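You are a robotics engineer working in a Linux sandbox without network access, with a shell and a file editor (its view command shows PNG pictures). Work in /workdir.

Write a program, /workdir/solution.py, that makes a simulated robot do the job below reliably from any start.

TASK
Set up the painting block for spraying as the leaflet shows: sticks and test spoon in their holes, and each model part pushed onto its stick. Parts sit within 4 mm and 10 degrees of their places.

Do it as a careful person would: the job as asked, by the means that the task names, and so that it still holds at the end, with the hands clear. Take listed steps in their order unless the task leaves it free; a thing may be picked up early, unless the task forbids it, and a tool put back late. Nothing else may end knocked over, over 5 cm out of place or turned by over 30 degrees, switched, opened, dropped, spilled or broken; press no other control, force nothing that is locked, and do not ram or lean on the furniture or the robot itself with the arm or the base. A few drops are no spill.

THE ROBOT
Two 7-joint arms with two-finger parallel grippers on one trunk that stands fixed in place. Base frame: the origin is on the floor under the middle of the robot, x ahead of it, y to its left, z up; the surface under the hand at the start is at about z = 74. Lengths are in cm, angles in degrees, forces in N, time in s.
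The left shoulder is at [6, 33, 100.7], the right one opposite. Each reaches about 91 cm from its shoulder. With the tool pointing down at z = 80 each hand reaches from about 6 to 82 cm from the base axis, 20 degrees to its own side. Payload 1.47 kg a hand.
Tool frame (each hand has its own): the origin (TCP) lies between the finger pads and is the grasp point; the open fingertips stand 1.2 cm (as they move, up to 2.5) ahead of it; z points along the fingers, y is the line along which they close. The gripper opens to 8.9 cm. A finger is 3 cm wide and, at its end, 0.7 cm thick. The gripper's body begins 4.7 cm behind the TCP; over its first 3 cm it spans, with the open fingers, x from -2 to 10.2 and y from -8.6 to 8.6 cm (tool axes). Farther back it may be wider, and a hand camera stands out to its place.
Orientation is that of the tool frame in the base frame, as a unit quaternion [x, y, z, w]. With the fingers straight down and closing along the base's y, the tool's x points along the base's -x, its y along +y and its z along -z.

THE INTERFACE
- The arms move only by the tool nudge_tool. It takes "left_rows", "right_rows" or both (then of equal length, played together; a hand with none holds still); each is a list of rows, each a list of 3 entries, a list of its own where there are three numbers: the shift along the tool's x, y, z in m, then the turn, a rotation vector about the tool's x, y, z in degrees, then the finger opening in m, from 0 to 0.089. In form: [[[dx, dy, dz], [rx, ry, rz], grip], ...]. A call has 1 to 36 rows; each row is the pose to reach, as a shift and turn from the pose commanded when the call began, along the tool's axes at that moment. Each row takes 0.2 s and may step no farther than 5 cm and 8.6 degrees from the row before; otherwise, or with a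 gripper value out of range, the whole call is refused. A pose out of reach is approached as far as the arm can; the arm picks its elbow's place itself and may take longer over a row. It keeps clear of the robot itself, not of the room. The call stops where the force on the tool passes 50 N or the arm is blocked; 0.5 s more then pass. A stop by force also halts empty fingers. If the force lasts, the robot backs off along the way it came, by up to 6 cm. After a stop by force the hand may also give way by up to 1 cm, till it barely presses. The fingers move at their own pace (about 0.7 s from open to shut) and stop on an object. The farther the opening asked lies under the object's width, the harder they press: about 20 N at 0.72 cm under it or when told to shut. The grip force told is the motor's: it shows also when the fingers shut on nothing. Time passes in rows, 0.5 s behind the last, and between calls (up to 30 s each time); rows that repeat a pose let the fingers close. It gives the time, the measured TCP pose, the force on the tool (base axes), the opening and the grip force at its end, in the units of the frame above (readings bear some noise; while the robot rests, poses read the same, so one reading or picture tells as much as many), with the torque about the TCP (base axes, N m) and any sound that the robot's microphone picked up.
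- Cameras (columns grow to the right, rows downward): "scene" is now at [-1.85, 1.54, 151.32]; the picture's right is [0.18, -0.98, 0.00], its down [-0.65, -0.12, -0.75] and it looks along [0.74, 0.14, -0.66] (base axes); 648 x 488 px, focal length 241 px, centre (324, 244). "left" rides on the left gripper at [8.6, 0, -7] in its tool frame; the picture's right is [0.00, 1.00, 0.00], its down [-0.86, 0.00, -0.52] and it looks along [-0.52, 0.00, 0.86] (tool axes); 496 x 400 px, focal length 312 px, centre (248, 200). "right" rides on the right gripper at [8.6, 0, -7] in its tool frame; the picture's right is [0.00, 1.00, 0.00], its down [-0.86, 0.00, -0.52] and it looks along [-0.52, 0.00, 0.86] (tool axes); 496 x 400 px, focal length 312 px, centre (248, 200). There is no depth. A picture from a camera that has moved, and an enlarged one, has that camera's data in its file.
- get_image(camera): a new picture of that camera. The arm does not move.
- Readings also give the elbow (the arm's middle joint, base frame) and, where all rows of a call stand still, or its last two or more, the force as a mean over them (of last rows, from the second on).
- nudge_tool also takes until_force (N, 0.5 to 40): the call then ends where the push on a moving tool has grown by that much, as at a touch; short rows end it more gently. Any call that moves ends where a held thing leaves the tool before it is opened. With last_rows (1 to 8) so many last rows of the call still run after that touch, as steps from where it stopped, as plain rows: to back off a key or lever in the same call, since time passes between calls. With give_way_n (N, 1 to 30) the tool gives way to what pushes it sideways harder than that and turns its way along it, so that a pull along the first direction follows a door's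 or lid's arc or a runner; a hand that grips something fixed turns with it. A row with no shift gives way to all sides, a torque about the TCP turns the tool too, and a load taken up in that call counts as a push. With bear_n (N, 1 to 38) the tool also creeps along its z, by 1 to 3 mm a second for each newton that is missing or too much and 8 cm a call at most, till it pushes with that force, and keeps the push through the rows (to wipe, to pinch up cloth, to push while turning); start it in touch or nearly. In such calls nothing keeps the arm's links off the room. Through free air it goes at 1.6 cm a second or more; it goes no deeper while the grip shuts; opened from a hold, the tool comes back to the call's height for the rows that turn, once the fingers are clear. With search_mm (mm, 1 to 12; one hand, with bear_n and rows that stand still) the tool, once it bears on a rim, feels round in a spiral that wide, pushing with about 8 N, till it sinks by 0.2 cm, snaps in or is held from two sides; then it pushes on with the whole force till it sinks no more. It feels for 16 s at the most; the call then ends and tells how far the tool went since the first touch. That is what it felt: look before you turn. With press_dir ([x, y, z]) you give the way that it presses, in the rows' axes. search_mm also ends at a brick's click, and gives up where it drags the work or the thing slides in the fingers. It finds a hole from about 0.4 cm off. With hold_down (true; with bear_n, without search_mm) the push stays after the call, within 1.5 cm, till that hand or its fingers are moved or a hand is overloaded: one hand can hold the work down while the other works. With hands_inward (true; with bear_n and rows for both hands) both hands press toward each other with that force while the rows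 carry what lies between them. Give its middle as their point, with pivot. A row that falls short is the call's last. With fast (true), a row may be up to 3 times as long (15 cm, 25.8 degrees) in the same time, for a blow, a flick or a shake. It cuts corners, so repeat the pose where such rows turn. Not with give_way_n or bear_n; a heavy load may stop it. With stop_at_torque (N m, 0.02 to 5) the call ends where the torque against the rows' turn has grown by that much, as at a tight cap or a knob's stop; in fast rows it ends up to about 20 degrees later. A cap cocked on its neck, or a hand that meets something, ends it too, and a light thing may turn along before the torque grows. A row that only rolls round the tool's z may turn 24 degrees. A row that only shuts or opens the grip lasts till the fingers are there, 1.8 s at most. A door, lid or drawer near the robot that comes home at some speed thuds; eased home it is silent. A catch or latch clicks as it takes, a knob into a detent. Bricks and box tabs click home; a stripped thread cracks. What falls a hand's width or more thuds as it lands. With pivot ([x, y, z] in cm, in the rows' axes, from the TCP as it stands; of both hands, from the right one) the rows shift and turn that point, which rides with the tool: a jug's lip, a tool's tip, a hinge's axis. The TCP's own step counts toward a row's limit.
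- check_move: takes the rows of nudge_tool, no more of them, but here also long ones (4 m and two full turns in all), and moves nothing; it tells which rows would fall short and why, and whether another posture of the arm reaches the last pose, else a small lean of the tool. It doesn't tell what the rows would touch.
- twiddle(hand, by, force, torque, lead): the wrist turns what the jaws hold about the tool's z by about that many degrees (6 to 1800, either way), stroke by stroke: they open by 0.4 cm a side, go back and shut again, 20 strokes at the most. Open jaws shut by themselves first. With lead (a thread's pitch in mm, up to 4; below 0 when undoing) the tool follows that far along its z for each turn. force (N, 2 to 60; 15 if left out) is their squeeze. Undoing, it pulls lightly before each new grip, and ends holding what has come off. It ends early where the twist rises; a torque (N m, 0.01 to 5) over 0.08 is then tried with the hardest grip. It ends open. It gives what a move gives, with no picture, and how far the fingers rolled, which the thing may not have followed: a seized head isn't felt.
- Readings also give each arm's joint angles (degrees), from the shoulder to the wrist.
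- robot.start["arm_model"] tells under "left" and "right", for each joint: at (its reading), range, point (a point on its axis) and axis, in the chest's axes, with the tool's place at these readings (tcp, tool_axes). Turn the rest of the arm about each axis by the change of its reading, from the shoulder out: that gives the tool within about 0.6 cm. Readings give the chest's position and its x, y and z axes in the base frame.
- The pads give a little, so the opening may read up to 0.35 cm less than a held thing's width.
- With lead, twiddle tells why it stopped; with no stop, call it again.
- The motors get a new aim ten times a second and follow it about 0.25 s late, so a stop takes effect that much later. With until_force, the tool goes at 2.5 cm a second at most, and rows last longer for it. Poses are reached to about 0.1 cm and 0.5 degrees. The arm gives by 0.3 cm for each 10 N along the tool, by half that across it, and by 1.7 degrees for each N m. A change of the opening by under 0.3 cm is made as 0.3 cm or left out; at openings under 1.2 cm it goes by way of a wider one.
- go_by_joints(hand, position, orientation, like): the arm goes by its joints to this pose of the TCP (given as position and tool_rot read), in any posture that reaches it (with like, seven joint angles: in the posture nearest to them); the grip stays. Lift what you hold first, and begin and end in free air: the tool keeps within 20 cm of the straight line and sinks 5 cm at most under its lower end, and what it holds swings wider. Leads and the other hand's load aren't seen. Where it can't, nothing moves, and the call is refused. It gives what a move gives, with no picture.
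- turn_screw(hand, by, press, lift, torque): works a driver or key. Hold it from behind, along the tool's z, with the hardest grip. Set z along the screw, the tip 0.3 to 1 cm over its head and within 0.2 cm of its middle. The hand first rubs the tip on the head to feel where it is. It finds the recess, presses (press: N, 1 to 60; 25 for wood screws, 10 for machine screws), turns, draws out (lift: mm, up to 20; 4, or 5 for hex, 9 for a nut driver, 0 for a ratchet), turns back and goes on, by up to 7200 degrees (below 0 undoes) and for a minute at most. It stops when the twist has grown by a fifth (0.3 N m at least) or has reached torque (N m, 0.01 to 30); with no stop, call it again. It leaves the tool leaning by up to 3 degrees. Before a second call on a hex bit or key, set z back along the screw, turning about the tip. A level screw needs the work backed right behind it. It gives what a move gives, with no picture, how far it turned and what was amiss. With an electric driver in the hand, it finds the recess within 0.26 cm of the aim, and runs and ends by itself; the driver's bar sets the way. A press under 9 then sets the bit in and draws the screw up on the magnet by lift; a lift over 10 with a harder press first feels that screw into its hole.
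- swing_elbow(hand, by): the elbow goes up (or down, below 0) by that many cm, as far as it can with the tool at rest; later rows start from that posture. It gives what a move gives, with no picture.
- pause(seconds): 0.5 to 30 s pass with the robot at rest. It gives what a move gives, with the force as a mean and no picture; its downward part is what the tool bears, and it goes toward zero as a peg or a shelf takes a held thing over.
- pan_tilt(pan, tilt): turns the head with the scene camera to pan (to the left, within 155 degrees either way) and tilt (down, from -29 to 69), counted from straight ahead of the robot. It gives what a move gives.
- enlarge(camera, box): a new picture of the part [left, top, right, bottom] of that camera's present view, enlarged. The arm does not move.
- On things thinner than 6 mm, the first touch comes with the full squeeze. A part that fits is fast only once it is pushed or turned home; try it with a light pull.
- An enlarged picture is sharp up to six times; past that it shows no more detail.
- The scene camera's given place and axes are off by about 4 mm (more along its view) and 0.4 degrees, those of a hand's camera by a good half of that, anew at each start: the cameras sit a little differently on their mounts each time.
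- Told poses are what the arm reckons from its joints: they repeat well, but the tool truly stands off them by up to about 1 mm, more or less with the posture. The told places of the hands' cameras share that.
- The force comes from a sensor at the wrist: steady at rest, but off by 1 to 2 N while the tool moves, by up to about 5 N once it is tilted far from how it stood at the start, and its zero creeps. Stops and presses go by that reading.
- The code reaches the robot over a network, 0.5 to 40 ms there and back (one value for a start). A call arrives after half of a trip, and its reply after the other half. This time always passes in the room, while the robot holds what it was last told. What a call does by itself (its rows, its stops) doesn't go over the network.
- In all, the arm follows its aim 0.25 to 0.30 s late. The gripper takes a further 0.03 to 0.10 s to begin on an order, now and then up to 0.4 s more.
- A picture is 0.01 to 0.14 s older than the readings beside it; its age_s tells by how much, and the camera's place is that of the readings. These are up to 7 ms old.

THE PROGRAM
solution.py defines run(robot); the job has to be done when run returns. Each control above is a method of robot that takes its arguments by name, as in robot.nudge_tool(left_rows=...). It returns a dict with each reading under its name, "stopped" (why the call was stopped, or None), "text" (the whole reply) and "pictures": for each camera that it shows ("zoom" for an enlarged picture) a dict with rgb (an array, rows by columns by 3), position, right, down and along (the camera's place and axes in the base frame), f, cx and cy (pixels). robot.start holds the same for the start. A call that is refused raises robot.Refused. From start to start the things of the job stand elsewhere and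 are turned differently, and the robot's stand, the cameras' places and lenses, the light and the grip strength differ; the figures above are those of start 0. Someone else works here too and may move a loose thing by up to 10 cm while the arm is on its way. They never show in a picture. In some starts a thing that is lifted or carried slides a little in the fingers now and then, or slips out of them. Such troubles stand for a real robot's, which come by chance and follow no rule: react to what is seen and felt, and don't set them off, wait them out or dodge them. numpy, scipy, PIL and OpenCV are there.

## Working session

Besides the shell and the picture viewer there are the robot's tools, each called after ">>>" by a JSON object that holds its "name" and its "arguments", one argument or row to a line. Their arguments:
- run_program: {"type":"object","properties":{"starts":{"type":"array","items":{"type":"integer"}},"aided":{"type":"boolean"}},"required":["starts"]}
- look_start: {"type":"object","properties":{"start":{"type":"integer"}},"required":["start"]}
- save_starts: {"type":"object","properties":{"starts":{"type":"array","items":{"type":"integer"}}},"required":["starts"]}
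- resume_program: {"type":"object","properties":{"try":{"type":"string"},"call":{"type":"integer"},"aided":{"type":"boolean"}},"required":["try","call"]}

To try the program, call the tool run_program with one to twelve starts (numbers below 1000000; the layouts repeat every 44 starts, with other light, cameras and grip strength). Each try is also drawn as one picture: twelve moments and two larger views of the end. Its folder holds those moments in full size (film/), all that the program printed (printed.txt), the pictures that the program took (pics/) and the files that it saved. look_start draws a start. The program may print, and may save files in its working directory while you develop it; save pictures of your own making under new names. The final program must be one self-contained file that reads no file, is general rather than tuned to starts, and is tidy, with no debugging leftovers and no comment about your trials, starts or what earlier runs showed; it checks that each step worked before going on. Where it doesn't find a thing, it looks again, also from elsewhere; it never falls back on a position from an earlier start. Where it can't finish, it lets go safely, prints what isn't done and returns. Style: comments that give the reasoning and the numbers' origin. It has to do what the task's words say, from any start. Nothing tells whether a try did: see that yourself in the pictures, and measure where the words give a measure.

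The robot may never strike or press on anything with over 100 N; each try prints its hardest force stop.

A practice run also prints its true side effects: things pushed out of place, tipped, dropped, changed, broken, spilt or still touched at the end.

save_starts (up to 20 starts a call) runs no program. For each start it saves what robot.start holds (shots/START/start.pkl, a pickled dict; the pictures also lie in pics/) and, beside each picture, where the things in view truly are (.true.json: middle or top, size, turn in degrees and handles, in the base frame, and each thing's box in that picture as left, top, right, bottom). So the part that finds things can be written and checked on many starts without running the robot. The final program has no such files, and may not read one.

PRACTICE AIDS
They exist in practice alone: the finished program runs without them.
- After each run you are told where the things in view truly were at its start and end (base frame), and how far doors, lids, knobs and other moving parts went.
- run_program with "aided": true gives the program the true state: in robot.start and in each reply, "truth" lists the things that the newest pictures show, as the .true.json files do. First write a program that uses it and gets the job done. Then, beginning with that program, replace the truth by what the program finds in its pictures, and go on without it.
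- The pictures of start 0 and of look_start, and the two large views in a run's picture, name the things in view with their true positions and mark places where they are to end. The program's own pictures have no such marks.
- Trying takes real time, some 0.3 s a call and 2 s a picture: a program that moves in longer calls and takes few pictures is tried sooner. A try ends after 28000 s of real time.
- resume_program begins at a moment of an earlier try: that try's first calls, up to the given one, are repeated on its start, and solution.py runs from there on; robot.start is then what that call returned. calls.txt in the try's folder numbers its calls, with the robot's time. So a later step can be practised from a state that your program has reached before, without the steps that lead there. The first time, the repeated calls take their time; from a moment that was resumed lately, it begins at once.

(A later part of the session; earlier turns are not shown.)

View /workdir/dev/m.png

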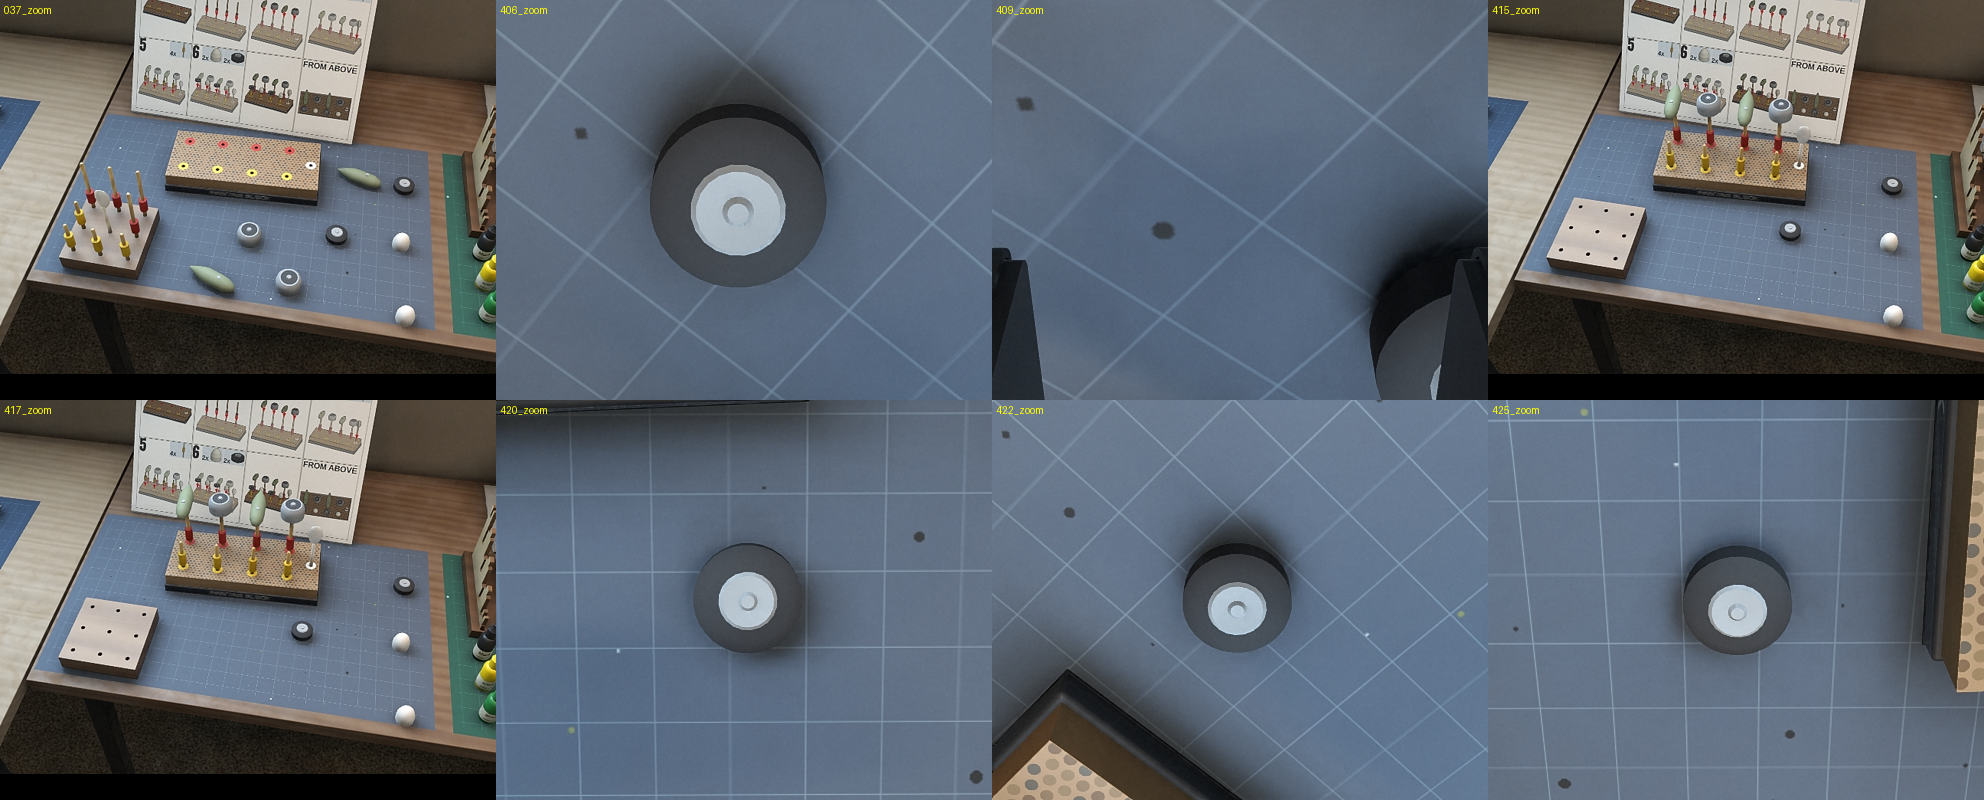

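>>> {"name": "run_program", "arguments": {
  "starts": [28,29,30,31,32,33,34,35]
}}

```text
start 28: the program ran to its end; ended at 1020 s after 552 calls; force stops 0; side effects: none; picture: runs/027_start28/film.png
truly, at the start (base frame, cm): painting block middle [70.5, 18.0, 75.8], turned 85.0 degrees; short painting stick middle [44.9, 38.1, 78.8], turned -69.0 degrees; model wheel middle [58.2, 20.8, 74.7], turned -36.0 degrees; short painting stick middle [46.4, 34.1, 78.9], turned -69.0 degrees; model spinner middle [71.8, -8.9, 75.4], turned -140.0 degrees; short painting stick middle [48.0, 30.1, 78.9], turned -69.0 degrees; model wheel middle [49.9, 22.4, 74.7], turned 160.0 degrees; short painting stick middle [48.9, 39.6, 78.9], turned -69.0 degrees; model spinner middle [58.1, 3.9, 75.4], turned -113.0 degrees; tall painting stick middle [52.0, 31.5, 80.8], turned -69.0 degrees; primed drop tank middle [57.4, 13.8, 75.1], turned -148.0 degrees; tall painting stick middle [52.9, 41.1, 80.8], turned -69.0 degrees; round cowling middle [47.9, 1.9, 75.1], turned 4.0 degrees; tall painting stick middle [54.4, 37.1, 80.8], turned -69.0 degrees; primed drop tank middle [88.3, -9.1, 75.1], turned -177.0 degrees; tall painting stick middle [56.0, 33.1, 80.8], turned -69.0 degrees
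truly, at the end (base frame, cm): painting block middle [70.5, 18.0, 75.8], turned 85.0 degrees; short painting stick middle [74.0, 25.2, 79.0], turned -171.0 degrees; model wheel middle [73.4, 19.5, 82.8], turned 18.0 degrees; short painting stick middle [73.0, 13.6, 79.0], turned 14.0 degrees; model spinner middle [73.9, 25.2, 83.2], turned 36.0 degrees; short painting stick middle [72.6, 7.8, 79.0], turned 22.0 degrees; model wheel middle [72.6, 7.7, 82.8], turned -105.0 degrees; short painting stick middle [73.5, 19.4, 79.0], turned -33.0 degrees; model spinner middle [72.9, 13.6, 83.2], turned -118.0 degrees; tall painting stick middle [67.7, 19.8, 81.0], turned -96.0 degrees; primed drop tank middle [66.7, 8.5, 86.9], turned 175.0 degrees; tall painting stick middle [68.1, 25.8, 81.0], turned -166.0 degrees; round cowling middle [67.2, 14.0, 86.9], turned 50.0 degrees; tall painting stick middle [66.7, 8.4, 81.0], turned 83.0 degrees; primed drop tank middle [67.7, 19.8, 86.9], turned 175.0 degrees; tall painting stick middle [67.2, 14.1, 81.0], turned -168.0 degrees
Everything is in its place.

start 29: the program ran to its end; ended at 1499 s after 756 calls; force stops 0; side effects: none; picture: runs/027_start29/film.png
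truly, at the start (base frame, cm): painting block middle [54.6, 12.8, 75.8], turned 90.0 degrees; short painting stick middle [52.3, 37.9, 78.8], turned -90.0 degrees; model wheel middle [53.8, -20.8, 74.7], turned -168.0 degrees; short painting stick middle [52.2, 33.7, 78.9], turned -90.0 degrees; model spinner middle [64.8, 17.6, 75.4], turned -165.0 degrees; short painting stick middle [52.2, 29.4, 78.9], turned -90.0 degrees; model wheel middle [60.9, -4.5, 74.7], turned -75.0 degrees; short painting stick middle [56.6, 37.9, 78.9], turned -90.0 degrees; model spinner middle [57.2, -14.7, 75.4], turned -117.0 degrees; tall painting stick middle [56.4, 29.2, 80.8], turned -90.0 degrees; primed drop tank middle [49.0, -8.7, 75.1], turned -65.0 degrees; tall painting stick middle [60.8, 37.8, 80.8], turned -90.0 degrees; round cowling middle [44.8, 10.3, 75.1], turned 141.0 degrees; tall painting stick middle [60.8, 33.5, 80.8], turned -90.0 degrees; primed drop tank middle [68.4, 4.1, 75.1], turned -117.0 degrees; tall painting stick middle [60.7, 29.2, 80.8], turned -90.0 degrees
truly, at the end (base frame, cm): painting block middle [54.6, 12.8, 75.8], turned 90.0 degrees; short painting stick middle [57.6, 2.8, 79.0], turned -179.0 degrees; model wheel middle [57.6, 14.6, 82.8], turned -81.0 degrees; short painting stick middle [57.6, 14.5, 79.0], turned -176.0 degrees; model spinner middle [57.5, 8.7, 83.2], turned -94.0 degrees; short painting stick middle [57.5, 20.3, 79.0], turned -164.0 degrees; model wheel middle [57.5, 2.8, 82.8], turned 178.0 degrees; short painting stick middle [57.6, 8.7, 79.0], turned 152.0 degrees; model spinner middle [57.4, 20.3, 83.2], turned -27.0 degrees; tall painting stick middle [51.7, 14.3, 81.0], turned 91.0 degrees; primed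 drop tank middle [51.8, 14.2, 86.9], turned -180.0 degrees; tall painting stick middle [51.4, 20.2, 81.0], turned -161.0 degrees; round cowling middle [51.3, 20.3, 86.9], turned -114.0 degrees; tall painting stick middle [51.8, 2.7, 81.0], turned 88.0 degrees; primed drop tank middle [51.8, 2.6, 86.9], turned -180.0 degrees; tall painting stick middle [51.5, 8.5, 81.0], turned -162.0 degrees
Trouble: the fingers stopped short of the cowling.
Trouble: the short stick has left the fingers.
Trouble: row 16 steps farther than a row can; nothing moved.
Trouble: row 8 steps farther than a row can; nothing moved.
Trouble: row 8 steps farther than a row can; nothing moved.
Trouble: the wheel has left the fingers.
Everything is in its place.

start 30: the program ran to its end; ended at 940 s after 507 calls; force stops 0; side effects: none; picture: runs/027_start30/film.png
truly, at the start (base frame, cm): painting block middle [59.4, 19.1, 75.8], turned -91.0 degrees; short painting stick middle [43.4, 47.4, 78.8], turned -101.0 degrees; model wheel middle [41.9, -6.2, 74.7], turned -68.0 degrees; short painting stick middle [42.6, 43.2, 78.9], turned -101.0 degrees; model spinner middle [49.6, 23.1, 75.4], turned -12.0 degrees; short painting stick middle [41.7, 39.0, 78.9], turned -101.0 degrees; model wheel middle [52.0, -4.7, 74.7], turned -141.0 degrees; short painting stick middle [47.6, 46.6, 78.9], turned -101.0 degrees; model spinner middle [47.8, 17.6, 75.4], turned -56.0 degrees; tall painting stick middle [45.9, 38.1, 80.8], turned -101.0 degrees; primed drop tank middle [42.9, 6.8, 75.1], turned -48.0 degrees; tall painting stick middle [51.8, 45.7, 80.8], turned -101.0 degrees; round cowling middle [46.3, 29.3, 75.1], turned -159.0 degrees; tall painting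 stick middle [50.9, 41.4, 80.8], turned -101.0 degrees; primed drop tank middle [73.9, -2.9, 75.1], turned 35.0 degrees; tall painting stick middle [50.1, 37.2, 80.8], turned -101.0 degrees
truly, at the end (base frame, cm): painting block middle [59.4, 19.1, 75.8], turned -91.0 degrees; short painting stick middle [56.4, 29.1, 79.0], turned -45.0 degrees; model wheel middle [56.2, 17.5, 82.8], turned 84.0 degrees; short painting stick middle [56.3, 17.5, 79.0], turned -32.0 degrees; model spinner middle [56.3, 11.7, 83.2], turned -24.0 degrees; short painting stick middle [56.3, 11.7, 79.0], turned -15.0 degrees; model wheel middle [56.3, 29.1, 82.8], turned 9.0 degrees; short painting stick middle [56.3, 23.3, 79.0], turned 178.0 degrees; model spinner middle [56.2, 23.3, 83.2], turned 73.0 degrees; tall painting stick middle [62.2, 17.5, 81.0], turned -92.0 degrees; primed drop tank middle [62.3, 29.2, 86.9], turned 0.0 degrees; tall painting stick middle [62.4, 11.5, 81.0], turned 159.0 degrees; round cowling middle [62.2, 23.2, 86.9], turned -3.0 degrees; tall painting stick middle [62.4, 29.1, 81.0], turned -92.0 degrees; primed drop tank middle [62.2, 17.5, 86.9], turned -1.0 degrees; tall painting stick middle [62.3, 23.2, 81.0], turned 17.0 degrees
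Everything is in its place.

start 31: the program ran to its end; ended at 931 s after 519 calls; force stops 0; side effects: none; picture: runs/027_start31/film.png
truly, at the start (base frame, cm): painting block middle [56.5, 18.6, 75.8], turned -89.0 degrees; short painting stick middle [50.5, 44.3, 78.8], turned -75.0 degrees; model wheel middle [41.5, -2.7, 74.7], turned 41.0 degrees; short painting stick middle [51.6, 40.2, 78.9], turned -75.0 degrees; model spinner middle [45.6, 13.4, 75.4], turned 130.0 degrees; short painting stick middle [52.7, 36.0, 78.9], turned -75.0 degrees; model wheel middle [41.5, 31.8, 74.7], turned -58.0 degrees; short painting stick middle [54.7, 45.4, 78.9], turned -75.0 degrees; model spinner middle [37.1, 25.5, 75.4], turned -166.0 degrees; tall painting stick middle [56.9, 37.0, 80.8], turned -75.0 degrees; primed drop tank middle [53.5, -1.0, 75.1], turned 42.0 degrees; tall painting stick middle [58.8, 46.4, 80.8], turned -75.0 degrees; round cowling middle [46.0, 19.8, 75.1], turned -21.0 degrees; tall painting stick middle [59.9, 42.3, 80.8], turned -75.0 degrees; primed drop tank middle [36.0, 12.2, 75.1], turned -30.0 degrees; tall painting stick middle [61.0, 38.1, 80.8], turned -75.0 degrees
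truly, at the end (base frame, cm): painting block middle [56.5, 18.6, 75.8], turned -89.0 degrees; short painting stick middle [53.5, 16.9, 79.0], turned -40.0 degrees; model wheel middle [53.3, 28.6, 82.8], turned -163.0 degrees; short painting stick middle [53.3, 22.7, 79.0], turned -177.0 degrees; model spinner middle [53.3, 22.6, 83.2], turned 78.0 degrees; short painting stick middle [53.3, 28.6, 79.0], turned -167.0 degrees; model wheel middle [53.4, 16.8, 82.8], turned -67.0 degrees; short painting stick middle [53.5, 11.2, 79.0], turned -168.0 degrees; model spinner middle [53.4, 11.3, 83.2], turned -129.0 degrees; tall painting stick middle [59.4, 17.0, 81.0], turned -89.0 degrees; primed drop tank middle [59.3, 16.9, 86.9], turned 0.0 degrees; tall painting stick middle [59.5, 11.2, 81.0], turned 160.0 degrees; round cowling middle [59.2, 23.0, 86.9], turned 36.0 degrees; tall painting stick middle [59.2, 28.7, 81.0], turned -91.0 degrees; primed drop tank middle [59.1, 28.8, 86.9], turned 1.0 degrees; tall painting stick middle [59.3, 22.9, 81.0], turned 18.0 degrees
Everything is in its place.

start 32: the program ran to its end; ended at 886 s after 491 calls; force stops 0; side effects: none; picture: runs/027_start32/film.png
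truly, at the start (base frame, cm): painting block middle [68.5, 6.3, 75.8], turned -108.0 degrees; short painting stick middle [53.0, 32.1, 78.8], turned -88.0 degrees; model wheel middle [74.9, -15.8, 74.7], turned -177.0 degrees; short painting stick middle [53.1, 27.9, 78.9], turned -89.0 degrees; model spinner middle [44.1, -22.3, 75.4], turned -95.0 degrees; short painting stick middle [53.2, 23.6, 78.9], turned -89.0 degrees; model wheel middle [44.7, 8.8, 74.7], turned 8.0 degrees; short painting stick middle [57.3, 32.3, 78.9], turned -89.0 degrees; model spinner middle [46.1, -12.0, 75.4], turned -136.0 degrees; tall painting stick middle [57.4, 23.6, 80.8], turned -89.0 degrees; primed drop tank middle [50.6, 8.3, 75.1], turned -79.0 degrees; tall painting stick middle [61.5, 32.3, 80.8], turned -89.0 degrees; round cowling middle [62.3, -15.2, 75.1], turned 27.0 degrees; tall painting stick middle [61.6, 28.0, 80.8], turned -89.0 degrees; primed drop tank middle [49.4, -1.9, 75.1], turned -74.0 degrees; tall painting stick middle [61.7, 23.7, 80.8], turned -89.0 degrees
truly, at the end (base frame, cm): painting block middle [68.5, 6.3, 75.8], turned -108.0 degrees; short painting stick middle [65.1, 5.7, 79.0], turned -60.0 degrees; model wheel middle [65.0, 5.7, 82.8], turned -174.0 degrees; short painting stick middle [66.9, 11.3, 79.0], turned -18.0 degrees; model spinner middle [63.2, 0.1, 83.2], turned -154.0 degrees; short painting stick middle [68.6, 16.8, 79.0], turned -152.0 degrees; model wheel middle [68.6, 16.8, 82.8], turned 128.0 degrees; short painting stick middle [63.3, 0.1, 79.0], turned 172.0 degrees; model spinner middle [66.8, 11.4, 83.2], turned -3.0 degrees; tall painting stick middle [69.0, -1.6, 81.0], turned -58.0 degrees; primed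 drop tank middle [70.7, 4.0, 86.9], turned -18.0 degrees; tall painting stick middle [74.3, 14.9, 81.0], turned 130.0 degrees; round cowling middle [72.5, 9.2, 86.9], turned 10.0 degrees; tall painting stick middle [72.6, 9.3, 81.0], turned -60.0 degrees; primed drop tank middle [74.2, 14.8, 86.9], turned -18.0 degrees; tall painting stick middle [70.7, 3.9, 81.0], turned -137.0 degrees
Everything is in its place.

start 33: the program ran to its end; ended at 1150 s after 600 calls; force stops 0; side effects: none; picture: runs/027_start33/film.png
truly, at the start (base frame, cm): painting block middle [60.7, 9.0, 75.8], turned -89.0 degrees; model wheel middle [51.2, -7.3, 74.7], turned -6.0 degrees; short painting stick middle [66.3, 30.8, 78.9], turned -93.0 degrees; model spinner middle [74.0, -0.1, 75.4], turned -155.0 degrees; short painting stick middle [66.1, 26.5, 78.9], turned -93.0 degrees; model wheel middle [48.6, 5.3, 74.7], turned -26.0 degrees; model spinner middle [57.9, -10.7, 75.4], turned 128.0 degrees; tall painting stick middle [70.3, 26.2, 80.8], turned -93.0 degrees; primed drop tank middle [68.6, -15.0, 75.1], turned 75.0 degrees; tall painting stick middle [75.1, 34.5, 80.8], turned -93.0 degrees; round cowling middle [44.7, 15.0, 75.1], turned -118.0 degrees; tall painting stick middle [74.9, 30.2, 80.8], turned -93.0 degrees; primed drop tank middle [75.8, -11.0, 75.1], turned 93.0 degrees; tall painting stick middle [74.6, 25.9, 80.8], turned -93.0 degrees; round cowling middle [53.7, -21.0, 75.1], turned -19.0 degrees; test spoon middle [70.9, 30.6, 80.3], turned -93.0 degrees
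truly, at the end (base frame, cm): painting block middle [60.7, 9.0, 75.8], turned -89.0 degrees; short painting stick middle [57.8, 7.3, 79.0], turned -41.0 degrees; model wheel middle [57.9, 7.2, 82.8], turned 144.0 degrees; short painting stick middle [57.6, 13.3, 79.0], turned -2.0 degrees; model spinner middle [57.6, 1.5, 83.2], turned 100.0 degrees; short painting stick middle [57.5, 19.0, 79.0], turned -177.0 degrees; model wheel middle [57.4, 19.0, 82.8], turned 111.0 degrees; short painting stick middle [57.7, 1.5, 79.0], turned -173.0 degrees; model spinner middle [57.5, 13.4, 83.2], turned 102.0 degrees; tall painting stick middle [63.8, 1.5, 81.0], turned 48.0 degrees; primed drop tank middle [63.4, 19.3, 86.9], turned 0.0 degrees; tall painting stick middle [63.5, 19.2, 81.0], turned 90.0 degrees; round cowling middle [63.9, 1.4, 86.9], turned 27.0 degrees; tall painting stick middle [63.7, 13.3, 81.0], turned 103.0 degrees; primed drop tank middle [63.6, 7.7, 86.9], turned 0.0 degrees; tall painting stick middle [63.6, 7.6, 81.0], turned 151.0 degrees
Trouble: the drop tank is not where it should be.
Everything is in its place.

start 34: the program ran to its end; ended at 988 s after 553 calls; force stops 0; side effects: none; picture: runs/027_start34/film.png
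truly, at the start (base frame, cm): painting block middle [64.2, 7.6, 75.8], turned 20.0 degrees; short painting stick middle [56.2, 31.0, 78.8], turned -96.0 degrees; model wheel middle [55.8, -10.6, 74.7], turned 21.0 degrees; short painting stick middle [55.8, 26.7, 78.9], turned -96.0 degrees; model spinner middle [48.4, -16.1, 75.4], turned -165.0 degrees; short painting stick middle [55.3, 22.5, 78.9], turned -96.0 degrees; model wheel middle [57.7, -17.5, 74.7], turned 150.0 degrees; short painting stick middle [60.5, 30.6, 78.9], turned -96.0 degrees; model spinner middle [50.8, -25.7, 75.4], turned -155.0 degrees; tall painting stick middle [59.5, 21.9, 80.8], turned -96.0 degrees; primed drop tank middle [66.8, -11.4, 75.1], turned -169.0 degrees; tall painting stick middle [64.7, 30.0, 80.8], turned -96.0 degrees; round cowling middle [63.9, -18.3, 75.1], turned 84.0 degrees; tall painting stick middle [64.3, 25.7, 80.8], turned -96.0 degrees; primed drop tank middle [74.6, -20.3, 75.1], turned -84.0 degrees; tall painting stick middle [63.8, 21.5, 80.8], turned -96.0 degrees
truly, at the end (base frame, cm): painting block middle [64.2, 7.6, 75.8], turned 20.0 degrees; short painting stick middle [72.2, 7.5, 79.0], turned 131.0 degrees; model wheel middle [55.9, 1.2, 82.8], turned 82.0 degrees; model spinner middle [61.4, 3.4, 83.2], turned -85.0 degrees; short painting stick middle [55.9, 1.3, 79.0], turned -44.0 degrees; model wheel middle [66.7, 5.2, 82.8], turned 151.0 degrees; short painting stick middle [66.7, 5.3, 79.0], turned -139.0 degrees; model spinner middle [72.2, 7.6, 83.2], turned -164.0 degrees; tall painting stick middle [64.8, 10.9, 81.0], turned 50.0 degrees; primed drop tank middle [53.8, 6.8, 86.9], turned 110.0 degrees; tall painting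 stick middle [70.2, 13.1, 81.0], turned 169.0 degrees; round cowling middle [70.3, 13.2, 86.9], turned 116.0 degrees; tall painting stick middle [53.8, 6.8, 81.0], turned 48.0 degrees; primed drop tank middle [64.9, 10.9, 86.9], turned 110.0 degrees; tall painting stick middle [59.3, 9.0, 81.0], turned 156.0 degrees; round cowling middle [59.4, 9.0, 86.9], turned -141.0 degrees
Everything is in its place.

start 35: the program ran to its end; ended at 1095 s after 573 calls; force stops 0; side effects: none; picture: runs/027_start35/film.png
truly, at the start (base frame, cm): painting block middle [68.6, 15.0, 75.8], turned -65.0 degrees; short painting stick middle [63.0, 41.3, 78.8], turned -88.0 degrees; model wheel middle [52.1, 11.7, 74.7], turned -96.0 degrees; short painting stick middle [63.1, 37.1, 78.9], turned -88.0 degrees; model spinner middle [66.5, -11.3, 75.4], turned 56.0 degrees; short painting stick middle [63.3, 32.8, 78.9], turned -88.0 degrees; model wheel middle [55.1, -14.6, 74.7], turned -171.0 degrees; short painting stick middle [67.3, 41.5, 78.9], turned -88.0 degrees; model spinner middle [49.2, -5.8, 75.4], turned 0.0 degrees; tall painting stick middle [67.5, 32.8, 80.8], turned -88.0 degrees; primed drop tank middle [86.6, -13.2, 75.1], turned -98.0 degrees; tall painting stick middle [71.5, 41.6, 80.8], turned -88.0 degrees; round cowling middle [52.6, 4.8, 75.1], turned 171.0 degrees; tall painting stick middle [71.7, 37.3, 80.8], turned -88.0 degrees; primed drop tank middle [74.7, -10.9, 75.1], turned 15.0 degrees; tall painting stick middle [71.8, 33.0, 80.8], turned -88.0 degrees
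truly, at the end (base frame, cm): painting block middle [68.6, 15.0, 75.8], turned -65.0 degrees; short painting stick middle [61.6, 22.8, 79.0], turned -32.0 degrees; model wheel middle [61.5, 22.8, 82.8], turned 60.0 degrees; short painting stick middle [66.6, 12.2, 79.0], turned 43.0 degrees; model spinner middle [68.9, 7.1, 83.2], turned 111.0 degrees; short painting stick middle [64.1, 17.5, 79.0], turned 22.0 degrees; model wheel middle [66.5, 12.1, 82.8], turned 144.0 degrees; short painting stick middle [69.0, 7.0, 79.0], turned -159.0 degrees; model spinner middle [64.0, 17.6, 83.2], turned 165.0 degrees; tall painting stick middle [71.9, 14.8, 81.0], turned -67.0 degrees; primed drop tank middle [71.8, 14.8, 86.9], turned 25.0 degrees; tall painting stick middle [74.6, 9.4, 81.0], turned 164.0 degrees; round cowling middle [74.8, 9.4, 86.9], turned -119.0 degrees; tall painting stick middle [67.0, 25.3, 81.0], turned 37.0 degrees; primed drop tank middle [66.9, 25.3, 86.9], turned 25.0 degrees; tall painting stick middle [69.6, 20.2, 81.0], turned 175.0 degrees
Everything is in its place.
```

```bash
cd /workdir; ls runs/027_start29/pics/*.png | xargs -n1 basename | sed 's/.png//' | tr '\n' ' '; echo; grep -n -v "nudge_tool$\|enlarge$\|get_image$" runs/027_start29/calls.txt | tr '\n' ';' | cut -c1-3000; ls dev/src; wc -l dev/src/*
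```

```text
000_left 000_right 000_scene 005_scene 006_zoom 010_right 015_right 020_right 027_left 030_left 034_left 039_scene 040_zoom 041_scene 042_zoom 046_zoom 049_zoom 053_zoom 056_left 057_zoom 060_zoom 069_left 070_zoom 073_zoom 074_zoom 083_zoom 086_left 087_zoom 090_zoom 097_left 098_zoom 101_zoom 102_zoom 112_zoom 115_left 116_zoom 119_zoom 127_left 128_zoom 132_zoom 133_zoom 142_zoom 144_left 145_zoom 148_zoom 155_left 156_zoom 159_zoom 160_zoom 169_zoom 173_zoom 176_zoom 182_left 183_zoom 184_zoom 188_zoom 189_zoom 194_zoom 196_left 197_zoom 198_zoom 202_zoom 203_zoom 210_zoom 212_zoom 216_zoom 221_scene 222_zoom 224_zoom 227_zoom 236_right 237_zoom 238_zoom 241_zoom 242_zoom 250_zoom 252_zoom 255_zoom 262_right 263_zoom 264_zoom 267_zoom 268_zoom 275_zoom 279_zoom 282_zoom 289_right 290_zoom 291_zoom 295_zoom 296_zoom 303_zoom 308_left 309_zoom 312_zoom 320_left 321_zoom 324_zoom 325_zoom 334_zoom 337_left 338_zoom 341_zoom 349_scene 350_zoom 351_scene 352_zoom 355_zoom 358_zoom 362_zoom 366_zoom 369_zoom 376_zoom 383_zoom 387_zoom 390_zoom 397_zoom 404_zoom 408_zoom 412_zoom 417_zoom 420_zoom 427_left 428_zoom 431_zoom 432_zoom 439_left 440_zoom 443_zoom 444_zoom 452_left 453_zoom 456_zoom 457_zoom 464_left 465_zoom 468_zoom 469_zoom 477_zoom 480_scene 481_zoom 483_left 484_zoom 487_zoom 493_left 494_zoom 498_zoom 499_zoom 507_zoom 509_left 510_zoom 513_zoom 519_left 520_zoom 523_zoom 524_zoom 533_zoom 535_left 536_zoom 539_zoom 545_left 546_zoom 549_zoom 550_zoom 559_zoom 561_left 562_zoom 565_zoom 571_left 572_zoom 575_zoom 576_zoom 584_zoom 587_zoom 590_zoom 599_scene 600_zoom 601_scene 602_zoom 604_zoom 607_zoom 611_zoom 615_zoom 618_zoom 625_zoom 636_zoom 639_zoom 643_zoom 645_zoom 648_zoom 656_zoom 665_zoom 667_zoom 670_zoom 673_zoom 676_zoom 683_left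 684_zoom 685_zoom 688_zoom 689_zoom 697_zoom 701_zoom 704_zoom 711_left 712_zoom 713_zoom 716_zoom 717_zoom 725_zoom 728_zoom 731_zoom 738_left 739_zoom 740_zoom 743_zoom 744_zoom 752_zoom 754_zoom 757_zoom 763_left 764_zoom 765_zoom 768_zoom 769_zoom 777_zoom 779_left 782_left 785_left 787_left 788_zoom 791_zoom 798_zoom 800_left 802_left 806_left 
1:1 3.5 s go_by_joints;2:2 7.2 s go_by_joints;3:3 8.3 s pan_tilt;7:7 15.1 s go_by_joints;11:11 22.3 s go_by_joints;15:15 32.2 s go_by_joints;18:18 39.2 s go_by_joints;20:20 44.8 s go_by_joints;28:28 65.3 s go_by_joints;29:29 66.3 s pan_tilt;35:35 110.5 s go_by_joints;191:191 357.0 s go_by_joints;205:205 387.9 s go_by_joints;271:271 496.5 s go_by_joints;284:284 521.8 s go_by_joints;311:311 590.2 s go_by_joints;317:317 604.9 s go_by_joints;320:320 611.3 s go_by_joints;324:324 621.5 s go_by_joints;337:337 672.7 s go_by_joints;357:357 730.8 s go_by_joints;367:367 752.6 s go_by_joints;371:371 762.8 s go_by_joints;375:375 801.1 s go_by_joints;385:385 815.9 s go_by_joints;537:537 1084.2 s go_by_joints;548:548 1103.3 s go_by_joints;556:556 1120.1 s go_by_joints;560:560 1130.1 s go_by_joints;564:564 1146.4 s go_by_joints;574:574 1161.4 s go_by_joints;583:583 1182.2 s go_by_joints;587:587 1192.9 s go_by_joints;591:591 1202.8 s go_by_joints;603:603 1232.8 s go_by_joints;612:612 1254.7 s go_by_joints;647:647 1325.3 s go_by_joints;683:683 1378.5 s go_by_joints;750:750 1486.1 s go_by_joints;753:753 1499.2 s go_by_joints;
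10_shapes.py
20_vision.py
30_find.py
40_room.py
50_arm.py
60_plan.py
70_bench.py
80_job.py
   279 dev/src/10_shapes.py
   289 dev/src/20_vision.py
   172 dev/src/30_find.py
    88 dev/src/40_room.py
   253 dev/src/50_arm.py
   153 dev/src/60_plan.py
   460 dev/src/70_bench.py
   383 dev/src/80_job.py
  2077 total
```

View /workdir/runs/027_start29/film.png

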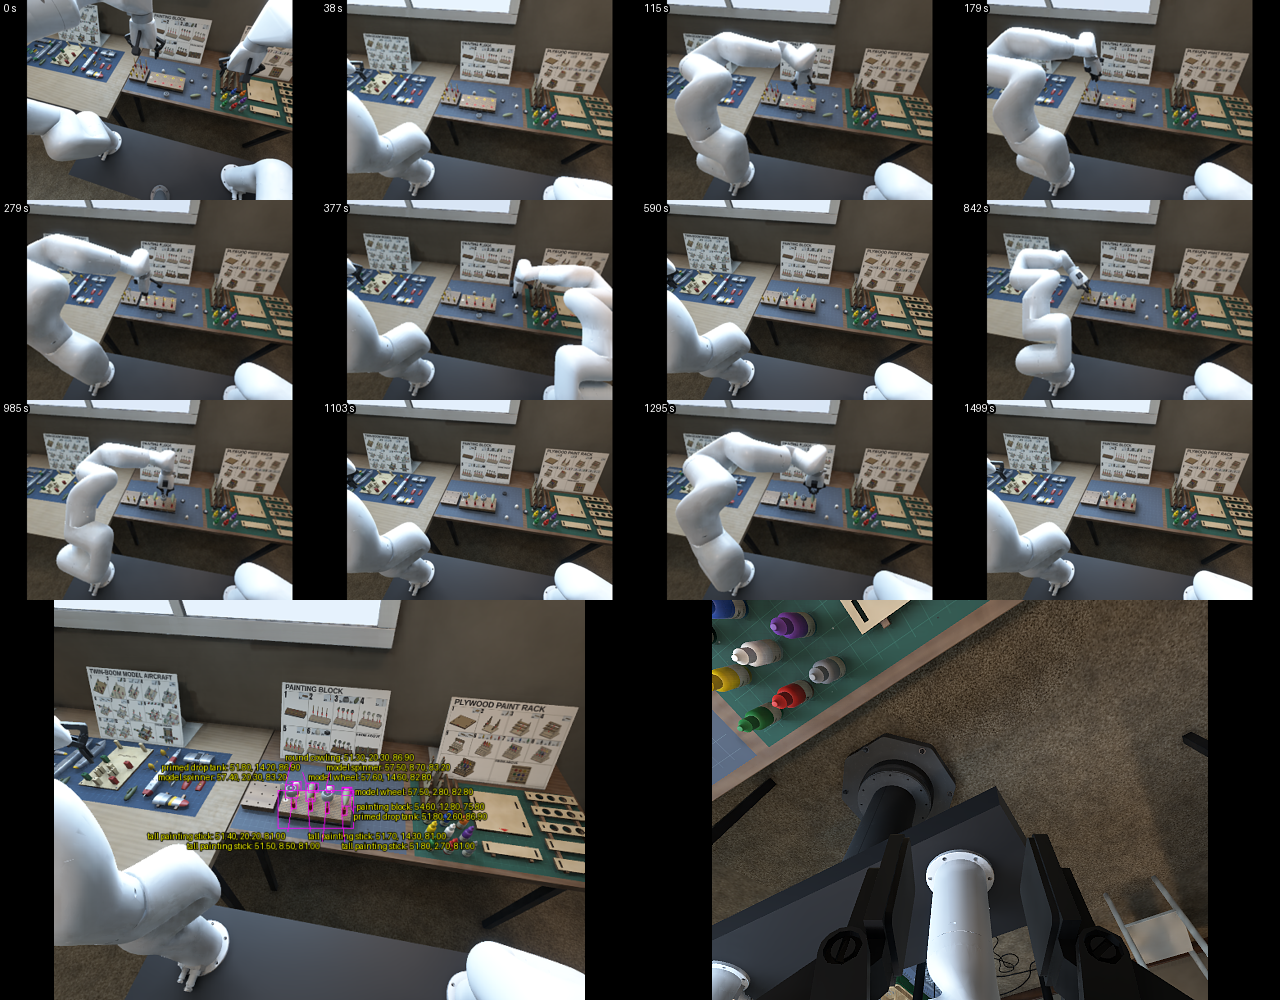

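```bash
cd /workdir; cat dev/src/50_arm.py
```

```text
# ---------------------------------------------------------------------- arms

class Trouble(Exception):
    """A step did not work; the text says what was seen or felt."""


OVER_ALL = TABLE + 16  # the filled block is 14.3 high
PADS_GIVE = .38  # the opening may read 0.35 under a held thing's width
ROW_SHIFT, ROW_TURN, MAX_ROWS = 4.5, 8.0, 36  # just inside the limits of nudge_tool


def take_picture(robot, name, mount, camera=None, point=None, span=None):
    """A whole picture or, given the camera's present view, `span` cm of it round a point, enlarged."""
    if camera is None:
        return View.of(robot.get_image(camera=name)['pictures'][name], mount)
    half = camera.size / 2 * np.clip(span * camera.scale(point) / camera.size[1], 1 / 6, 1)
    middle = np.clip(camera.project(point), half, camera.size - half)
    corners = [int(round(value)) for value in (*(middle - half), *(middle + half))]
    return View.of(robot.enlarge(camera=name, box=corners)['pictures']['zoom'], mount)


class Arm:
    """One arm with its gripper and camera."""

    def __init__(self, robot, side):
        self.robot, self.side = robot, side
        self.mirror = 1 if side == 'right' else -1
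        start, model = robot.start, robot.start['arm_model'][side]
        chest = shift(start['chest position'])
        chest[:3, :3] = np.transpose(start['chest axes'])
        self.zero = np.array(model['at'])
        self.pivots = apply(chest, model['point'])
        self.axes = np.array(model['axis']) @ chest[:3, :3].T
        self.axes /= length(self.axes)[:, None]
        self.zero_tool = shift(model['tcp'])
        self.zero_tool[:3, :3] = np.transpose(model['tool_axes'])
        self.zero_tool = chest @ self.zero_tool
        self.mount = np.eye(4)
        self.opening = start[side + '_gripper_width']
        self.load = self.hold = self.grip = None  # the thing held, how, and its pose in the tool frame
        self.parked = False
        self.snags = []  # tool poses at which something went wrong
        self.note(start)

    def note(self, reply):
        self.pose = shift(reply[self.side + '_position'])
        self.pose[:3, :3] = Rotation.from_quat(reply[self.side + '_tool_rot']).as_matrix()
        self.joints = np.array(reply[self.side + '_joint angles'])
        self.width = reply[self.side + '_gripper_width']
        return reply

    # Kinematics

    def forward(self, joints):
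        """Tool poses, joint axes and points on them, for rows of joint angles."""
        moved, axes, pivots = shift(np.zeros((len(joints), 3))), [], []
        for axis, pivot, angles in zip(self.axes, self.pivots, (joints - self.zero).T):
            axes.append(moved[:, :3, :3] @ axis)
            pivots.append(moved[:, :3, :3] @ pivot + origin(moved))
            moved = moved @ shift(pivot) @ turn(axis, angles) @ shift(-pivot)
        return moved @ self.zero_tool, np.stack(axes, 1), np.stack(pivots, 1)

    def solve(self, poses):
        """Joint angles for tool poses with the elbow straight up (joint 3 at zero), and the miss."""
        wrist = origin(poses) - 25 * poses[:, :3, 2] - self.pivots[0]
        joints = np.tile([0.0, 20, 0, 80, 0, 70, 0], (len(poses), 1))
        joints[:, 0] = self.mirror * np.degrees(np.arctan2(wrist[:, 1], wrist[:, 0]))
        left = inverse(self.forward(joints)[0]) @ poses
        joints[:, 6] = self.mirror * np.degrees(
            np.arctan2(left[:, 1, 0] - left[:, 0, 1], left[:, 0, 0] + left[:, 1, 1]))
        for _ in range(14):  # damped least squares, in which a radian counts as 30 cm
            tool, axes, pivots = self.forward(joints)
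            twist = np.cross(tool[:, :3, :3], poses[:, :3, :3], axis=1).sum(2) / 2
            miss = np.hstack([origin(poses) - origin(tool), 30 * twist])
            slopes = np.concatenate([np.cross(axes, origin(tool)[:, None] - pivots), 30 * axes], 2)
            slopes[:, 2] = 0
            step = slopes @ np.linalg.solve(slopes.transpose(0, 2, 1) @ slopes + 4 * np.eye(6), miss[..., None])
            step = np.degrees(step[..., 0])
            joints += step / np.maximum(1, np.abs(step).max(1, keepdims=True) / 20)
            joints[:, 6] = wrap(joints[:, 6])
        return joints, np.abs(poses - tool).max((1, 2))

    def strain(self, joints, miss):
        """A cost that grows toward a stretched elbow (joint 4), a straight or folded wrist (6)
        and the end of the wrist's roll (7), and is infinite close to them."""
        elbow, wrist, roll = joints[:, 3], joints[:, 5], np.abs(joints[:, 6])
        nearness = np.array([ramp(elbow, 62, 44), ramp(elbow, 145, 165), ramp(wrist, 30, 10),
                             ramp(wrist, 110, 135), ramp(roll, 110, 160)])
        return np.where((miss < .1) & (nearness.max(0) < 1), 3 * (nearness ** 2).sum(0), np.inf)

    def effort(self, poses, opening, obstacles, least_gap=.25):
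        """The cost of holding the tool at each pose: strain, and want of room for hand and wrist."""
        joints, miss = self.solve(poses)
        cost = self.strain(joints, miss)
        able = np.isfinite(cost)
        if able.any():
            points, radii = hand_balls(opening)
            pivots = self.forward(joints[able])[2]
            elbow, wrist, flange = pivots[:, 3], pivots[:, 5], pivots[:, 6]
            behind = flange - 9 * poses[able, :3, 2]
            links = np.stack([flange, behind, wrist, .75 * wrist + .25 * elbow, (wrist + elbow) / 2], 1)
            points = np.concatenate([spread_over(poses[able], points), links], 1)
            radii = np.append(radii, [5.5, 6.5, 7, 7, 7])
            gap = clearance(points, radii, obstacles)
            gap = np.minimum(gap, (points[..., 2] - radii - TABLE)[:, radii > 0].min(1))
            cost[able] += np.where(gap > least_gap, 8 * ramp(gap, 1.3, .25) ** 2 + ramp(gap, 2, 1) / 2, np.inf)
            # Fingers that meet the table before their load does have to let it drop the rest.
            drop = np.maximum(TABLE - points[..., 2].min(1), 0)
            cost[able] += np.where(drop < .9, 6 * drop, np.inf)
        for snag in self.snags:
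            off = inverse(snag) @ poses
            cost += 4 * (length(origin(off)) < 8) * (length(rotvec(off)) < 25)
        return cost

    # Moving

    def play(self, poses, until_force=None):
        """One row for each pose; returns whether a touch or a block stopped the arm."""
        options = {'until_force': until_force} if until_force else {}
        while len(poses):
            steps = inverse(self.pose) @ poses[:MAX_ROWS]
            turns = rotvec(steps)
            count = max(1, int(np.cumprod(length(turns) < 150).sum()))  # rotation vectors jump at 180
            rows = [[(origin(step) / 100).tolist(), vector.tolist(), float(self.opening) / 100]
                    for step, vector in zip(steps[:count], turns)]
            reply = self.note(self.robot.nudge_tool(**{self.side + '_rows': rows}, **options))
            if self.load and not self.holds():
                raise Trouble(f'the {self.load.kind.name} has left the fingers')
            if reply['stopped']:
                return True
            poses = poses[count:]
        return False

    def line(self, target, pace=ROW_SHIFT, until_force=None):
        """Straight to a pose at `pace` cm a row; returns whether it was stopped."""
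        way, vector = origin(target) - origin(self.pose), rotvec(inverse(self.pose) @ target)
        count = int(max(length(way) / pace, length(vector) / ROW_TURN)) + 1
        parts = np.arange(1, count + 1) / count
        return self.play(shift(parts[:, None] * way) @ self.pose @ turn(vector, parts), until_force)

    def reach(self, target, pace=ROW_SHIFT):
        """Like line, through what should be free air."""
        if self.line(target, pace):
            self.give_up(target, f'the {self.side} hand met something')
        if not self.is_at(target):
            self.give_up(target, f'the {self.side} arm fell short of its aim')

    def is_at(self, target):
        return length(origin(self.pose) - origin(target)) < .6 and length(rotvec(inverse(self.pose) @ target)) < 3

    def give_up(self, target, text):
        self.snags.append(target)
        raise Trouble(text)

    def set_fingers(self, opening):
        self.opening = min(opening, WIDE)
        self.play(np.array([self.pose] * 2))

    def holds(self):
        return self.width > self.hold.width - PADS_GIVE

    def outer_points(self):
        """The hand and its load as points in the tool frame."""
        points = hand_balls(max(self.opening, self.width))[0]
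        if self.load:
            points = np.vstack([points, apply(self.grip, self.load.kind.points)])
        return points

    def overhead(self, pose):
        """The pose raised until hand and load are over all the work. The arm's reach is shorter
        up there, so they lean toward the shoulder, about their lower end, as far as that needs."""
        points, axis = self.outer_points(), np.cross(origin(pose) - self.pivots[0], Z)
        leans = np.arange(0, 43, 3)
        poses = about(min(apply(pose, points), key=Z.dot), turn(axis / length(axis), leans)) @ pose
        poses[:, 2, 3] += np.maximum(0, OVER_ALL - spread_over(poses, points)[..., 2].min(1))
        return poses[np.argmin(self.strain(*self.solve(poses)) + leans / 3)]

    def rise(self):
        target = self.overhead(self.pose)
        if target[2, 3] > self.pose[2, 3] + .5:
            self.line(target, 2.0)

    def by_joints(self, target):
        self.note(self.robot.go_by_joints(
            hand=self.side, position=origin(target).tolist(),
            orientation=Rotation.from_matrix(target[:3, :3]).as_quat().tolist(),
            like=np.clip(self.solve(target[None])[0][0], -174, 174).tolist()))

    def travel(self, target, obstacles):
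        """To a pose over the work. Blending the joint angles turns the wrist the way that it can go;
        the path is raised wherever it would sag or pass a leaflet."""
        self.rise()
        self.parked = False
        first, last = self.solve(np.array([self.pose, target]))[0]
        parts = np.linspace(0, 1, 241)
        path = self.forward(first + parts[:, None] * (last - first))[0]
        points = spread_over(path, self.outer_points())
        lift = OVER_ALL - points[..., 2].min(1)
        for column in obstacles:
            if column[6] > OVER_ALL - 2:
                lift = np.maximum(lift, ((beside(points, column) < 1) * (column[6] + 1.5 - points[..., 2])).max(1))
        lift = (lift - 60 * np.abs(parts - parts[:, None])).max(1)  # ramps, no steps
        path[:, 2, 3] += np.clip(lift, 0, 150 * np.minimum(parts, 1 - parts))
        path[-1] = target
        rows = [self.pose]
        for pose, following in zip(path, path[1:]):
            step = inverse(rows[-1]) @ following
            if length(origin(step)) > ROW_SHIFT or length(rotvec(step)) > ROW_TURN - .5:
                rows.append(pose)
        if self.play(np.array(rows[1:] + [target] * 2)):
            raise Trouble(f'the {self.side} arm was stopped on its way')
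        if np.abs(self.joints - last).max() > 25:  # the robot has let the elbow swing out
            self.by_joints(target)
        if not self.is_at(target):
            self.reach(target)

    def park(self, obstacles=None):
        """Out to its own side, clear of the other arm and of the head camera's view of the mat."""
        target = upright(35, -50, 110, 150) @ DOWN if self.side == 'right' else upright(30, 65, 110, 230) @ DOWN
        if obstacles is None:
            self.rise()
            self.by_joints(target)
        elif not self.parked:
            self.travel(target, obstacles)
        self.parked = True

    # Looking

    def camera(self, pose, hiding):
        """The hand camera as it would be with the tool at a pose."""
        own = [(hand_solids(round(self.width, 2)), pose)]
        if self.load:
            own.append((self.load.kind.solids, pose @ self.grip))
        return Camera(pose @ HAND_CAMERA @ self.mount, 312.5, (248, 200), (496, 400), own + list(hiding))

    def look(self, hiding, point=None, span=None):
        camera = self.camera(self.pose, hiding)
        view = take_picture(self.robot, self.side, self.mount, None if point is None else camera, point, span)
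        view.hiding = camera.hiding
        return view

    def viewpoints(self, point, distances, obstacles):
        """Tool poses from which the camera faces a point, with their cost; steep, near views are cheap."""
        cameras = np.array([shift(point) @ turn(Z, heading) @ turn(Y, slant) @ DOWN @ upright(0, 0, -distance, roll)
                            for distance in distances for slant in (8, 25, 42)
                            for heading in range(0, 360, 45) for roll in range(0, 360, 30)])
        poses = cameras @ inverse(HAND_CAMERA)
        cost = self.effort(poses, WIDE, obstacles) + length(origin(poses) - point) / 4
        cost += 8 * (1 + cameras[:, 2, 2]) + 2 * (1 + poses[:, 2, 2])
        able = np.isfinite(cost) & (spread_over(poses, hand_balls(WIDE)[0])[..., 2].min(1) > OVER_ALL)
        return poses[able], cost[able]
```

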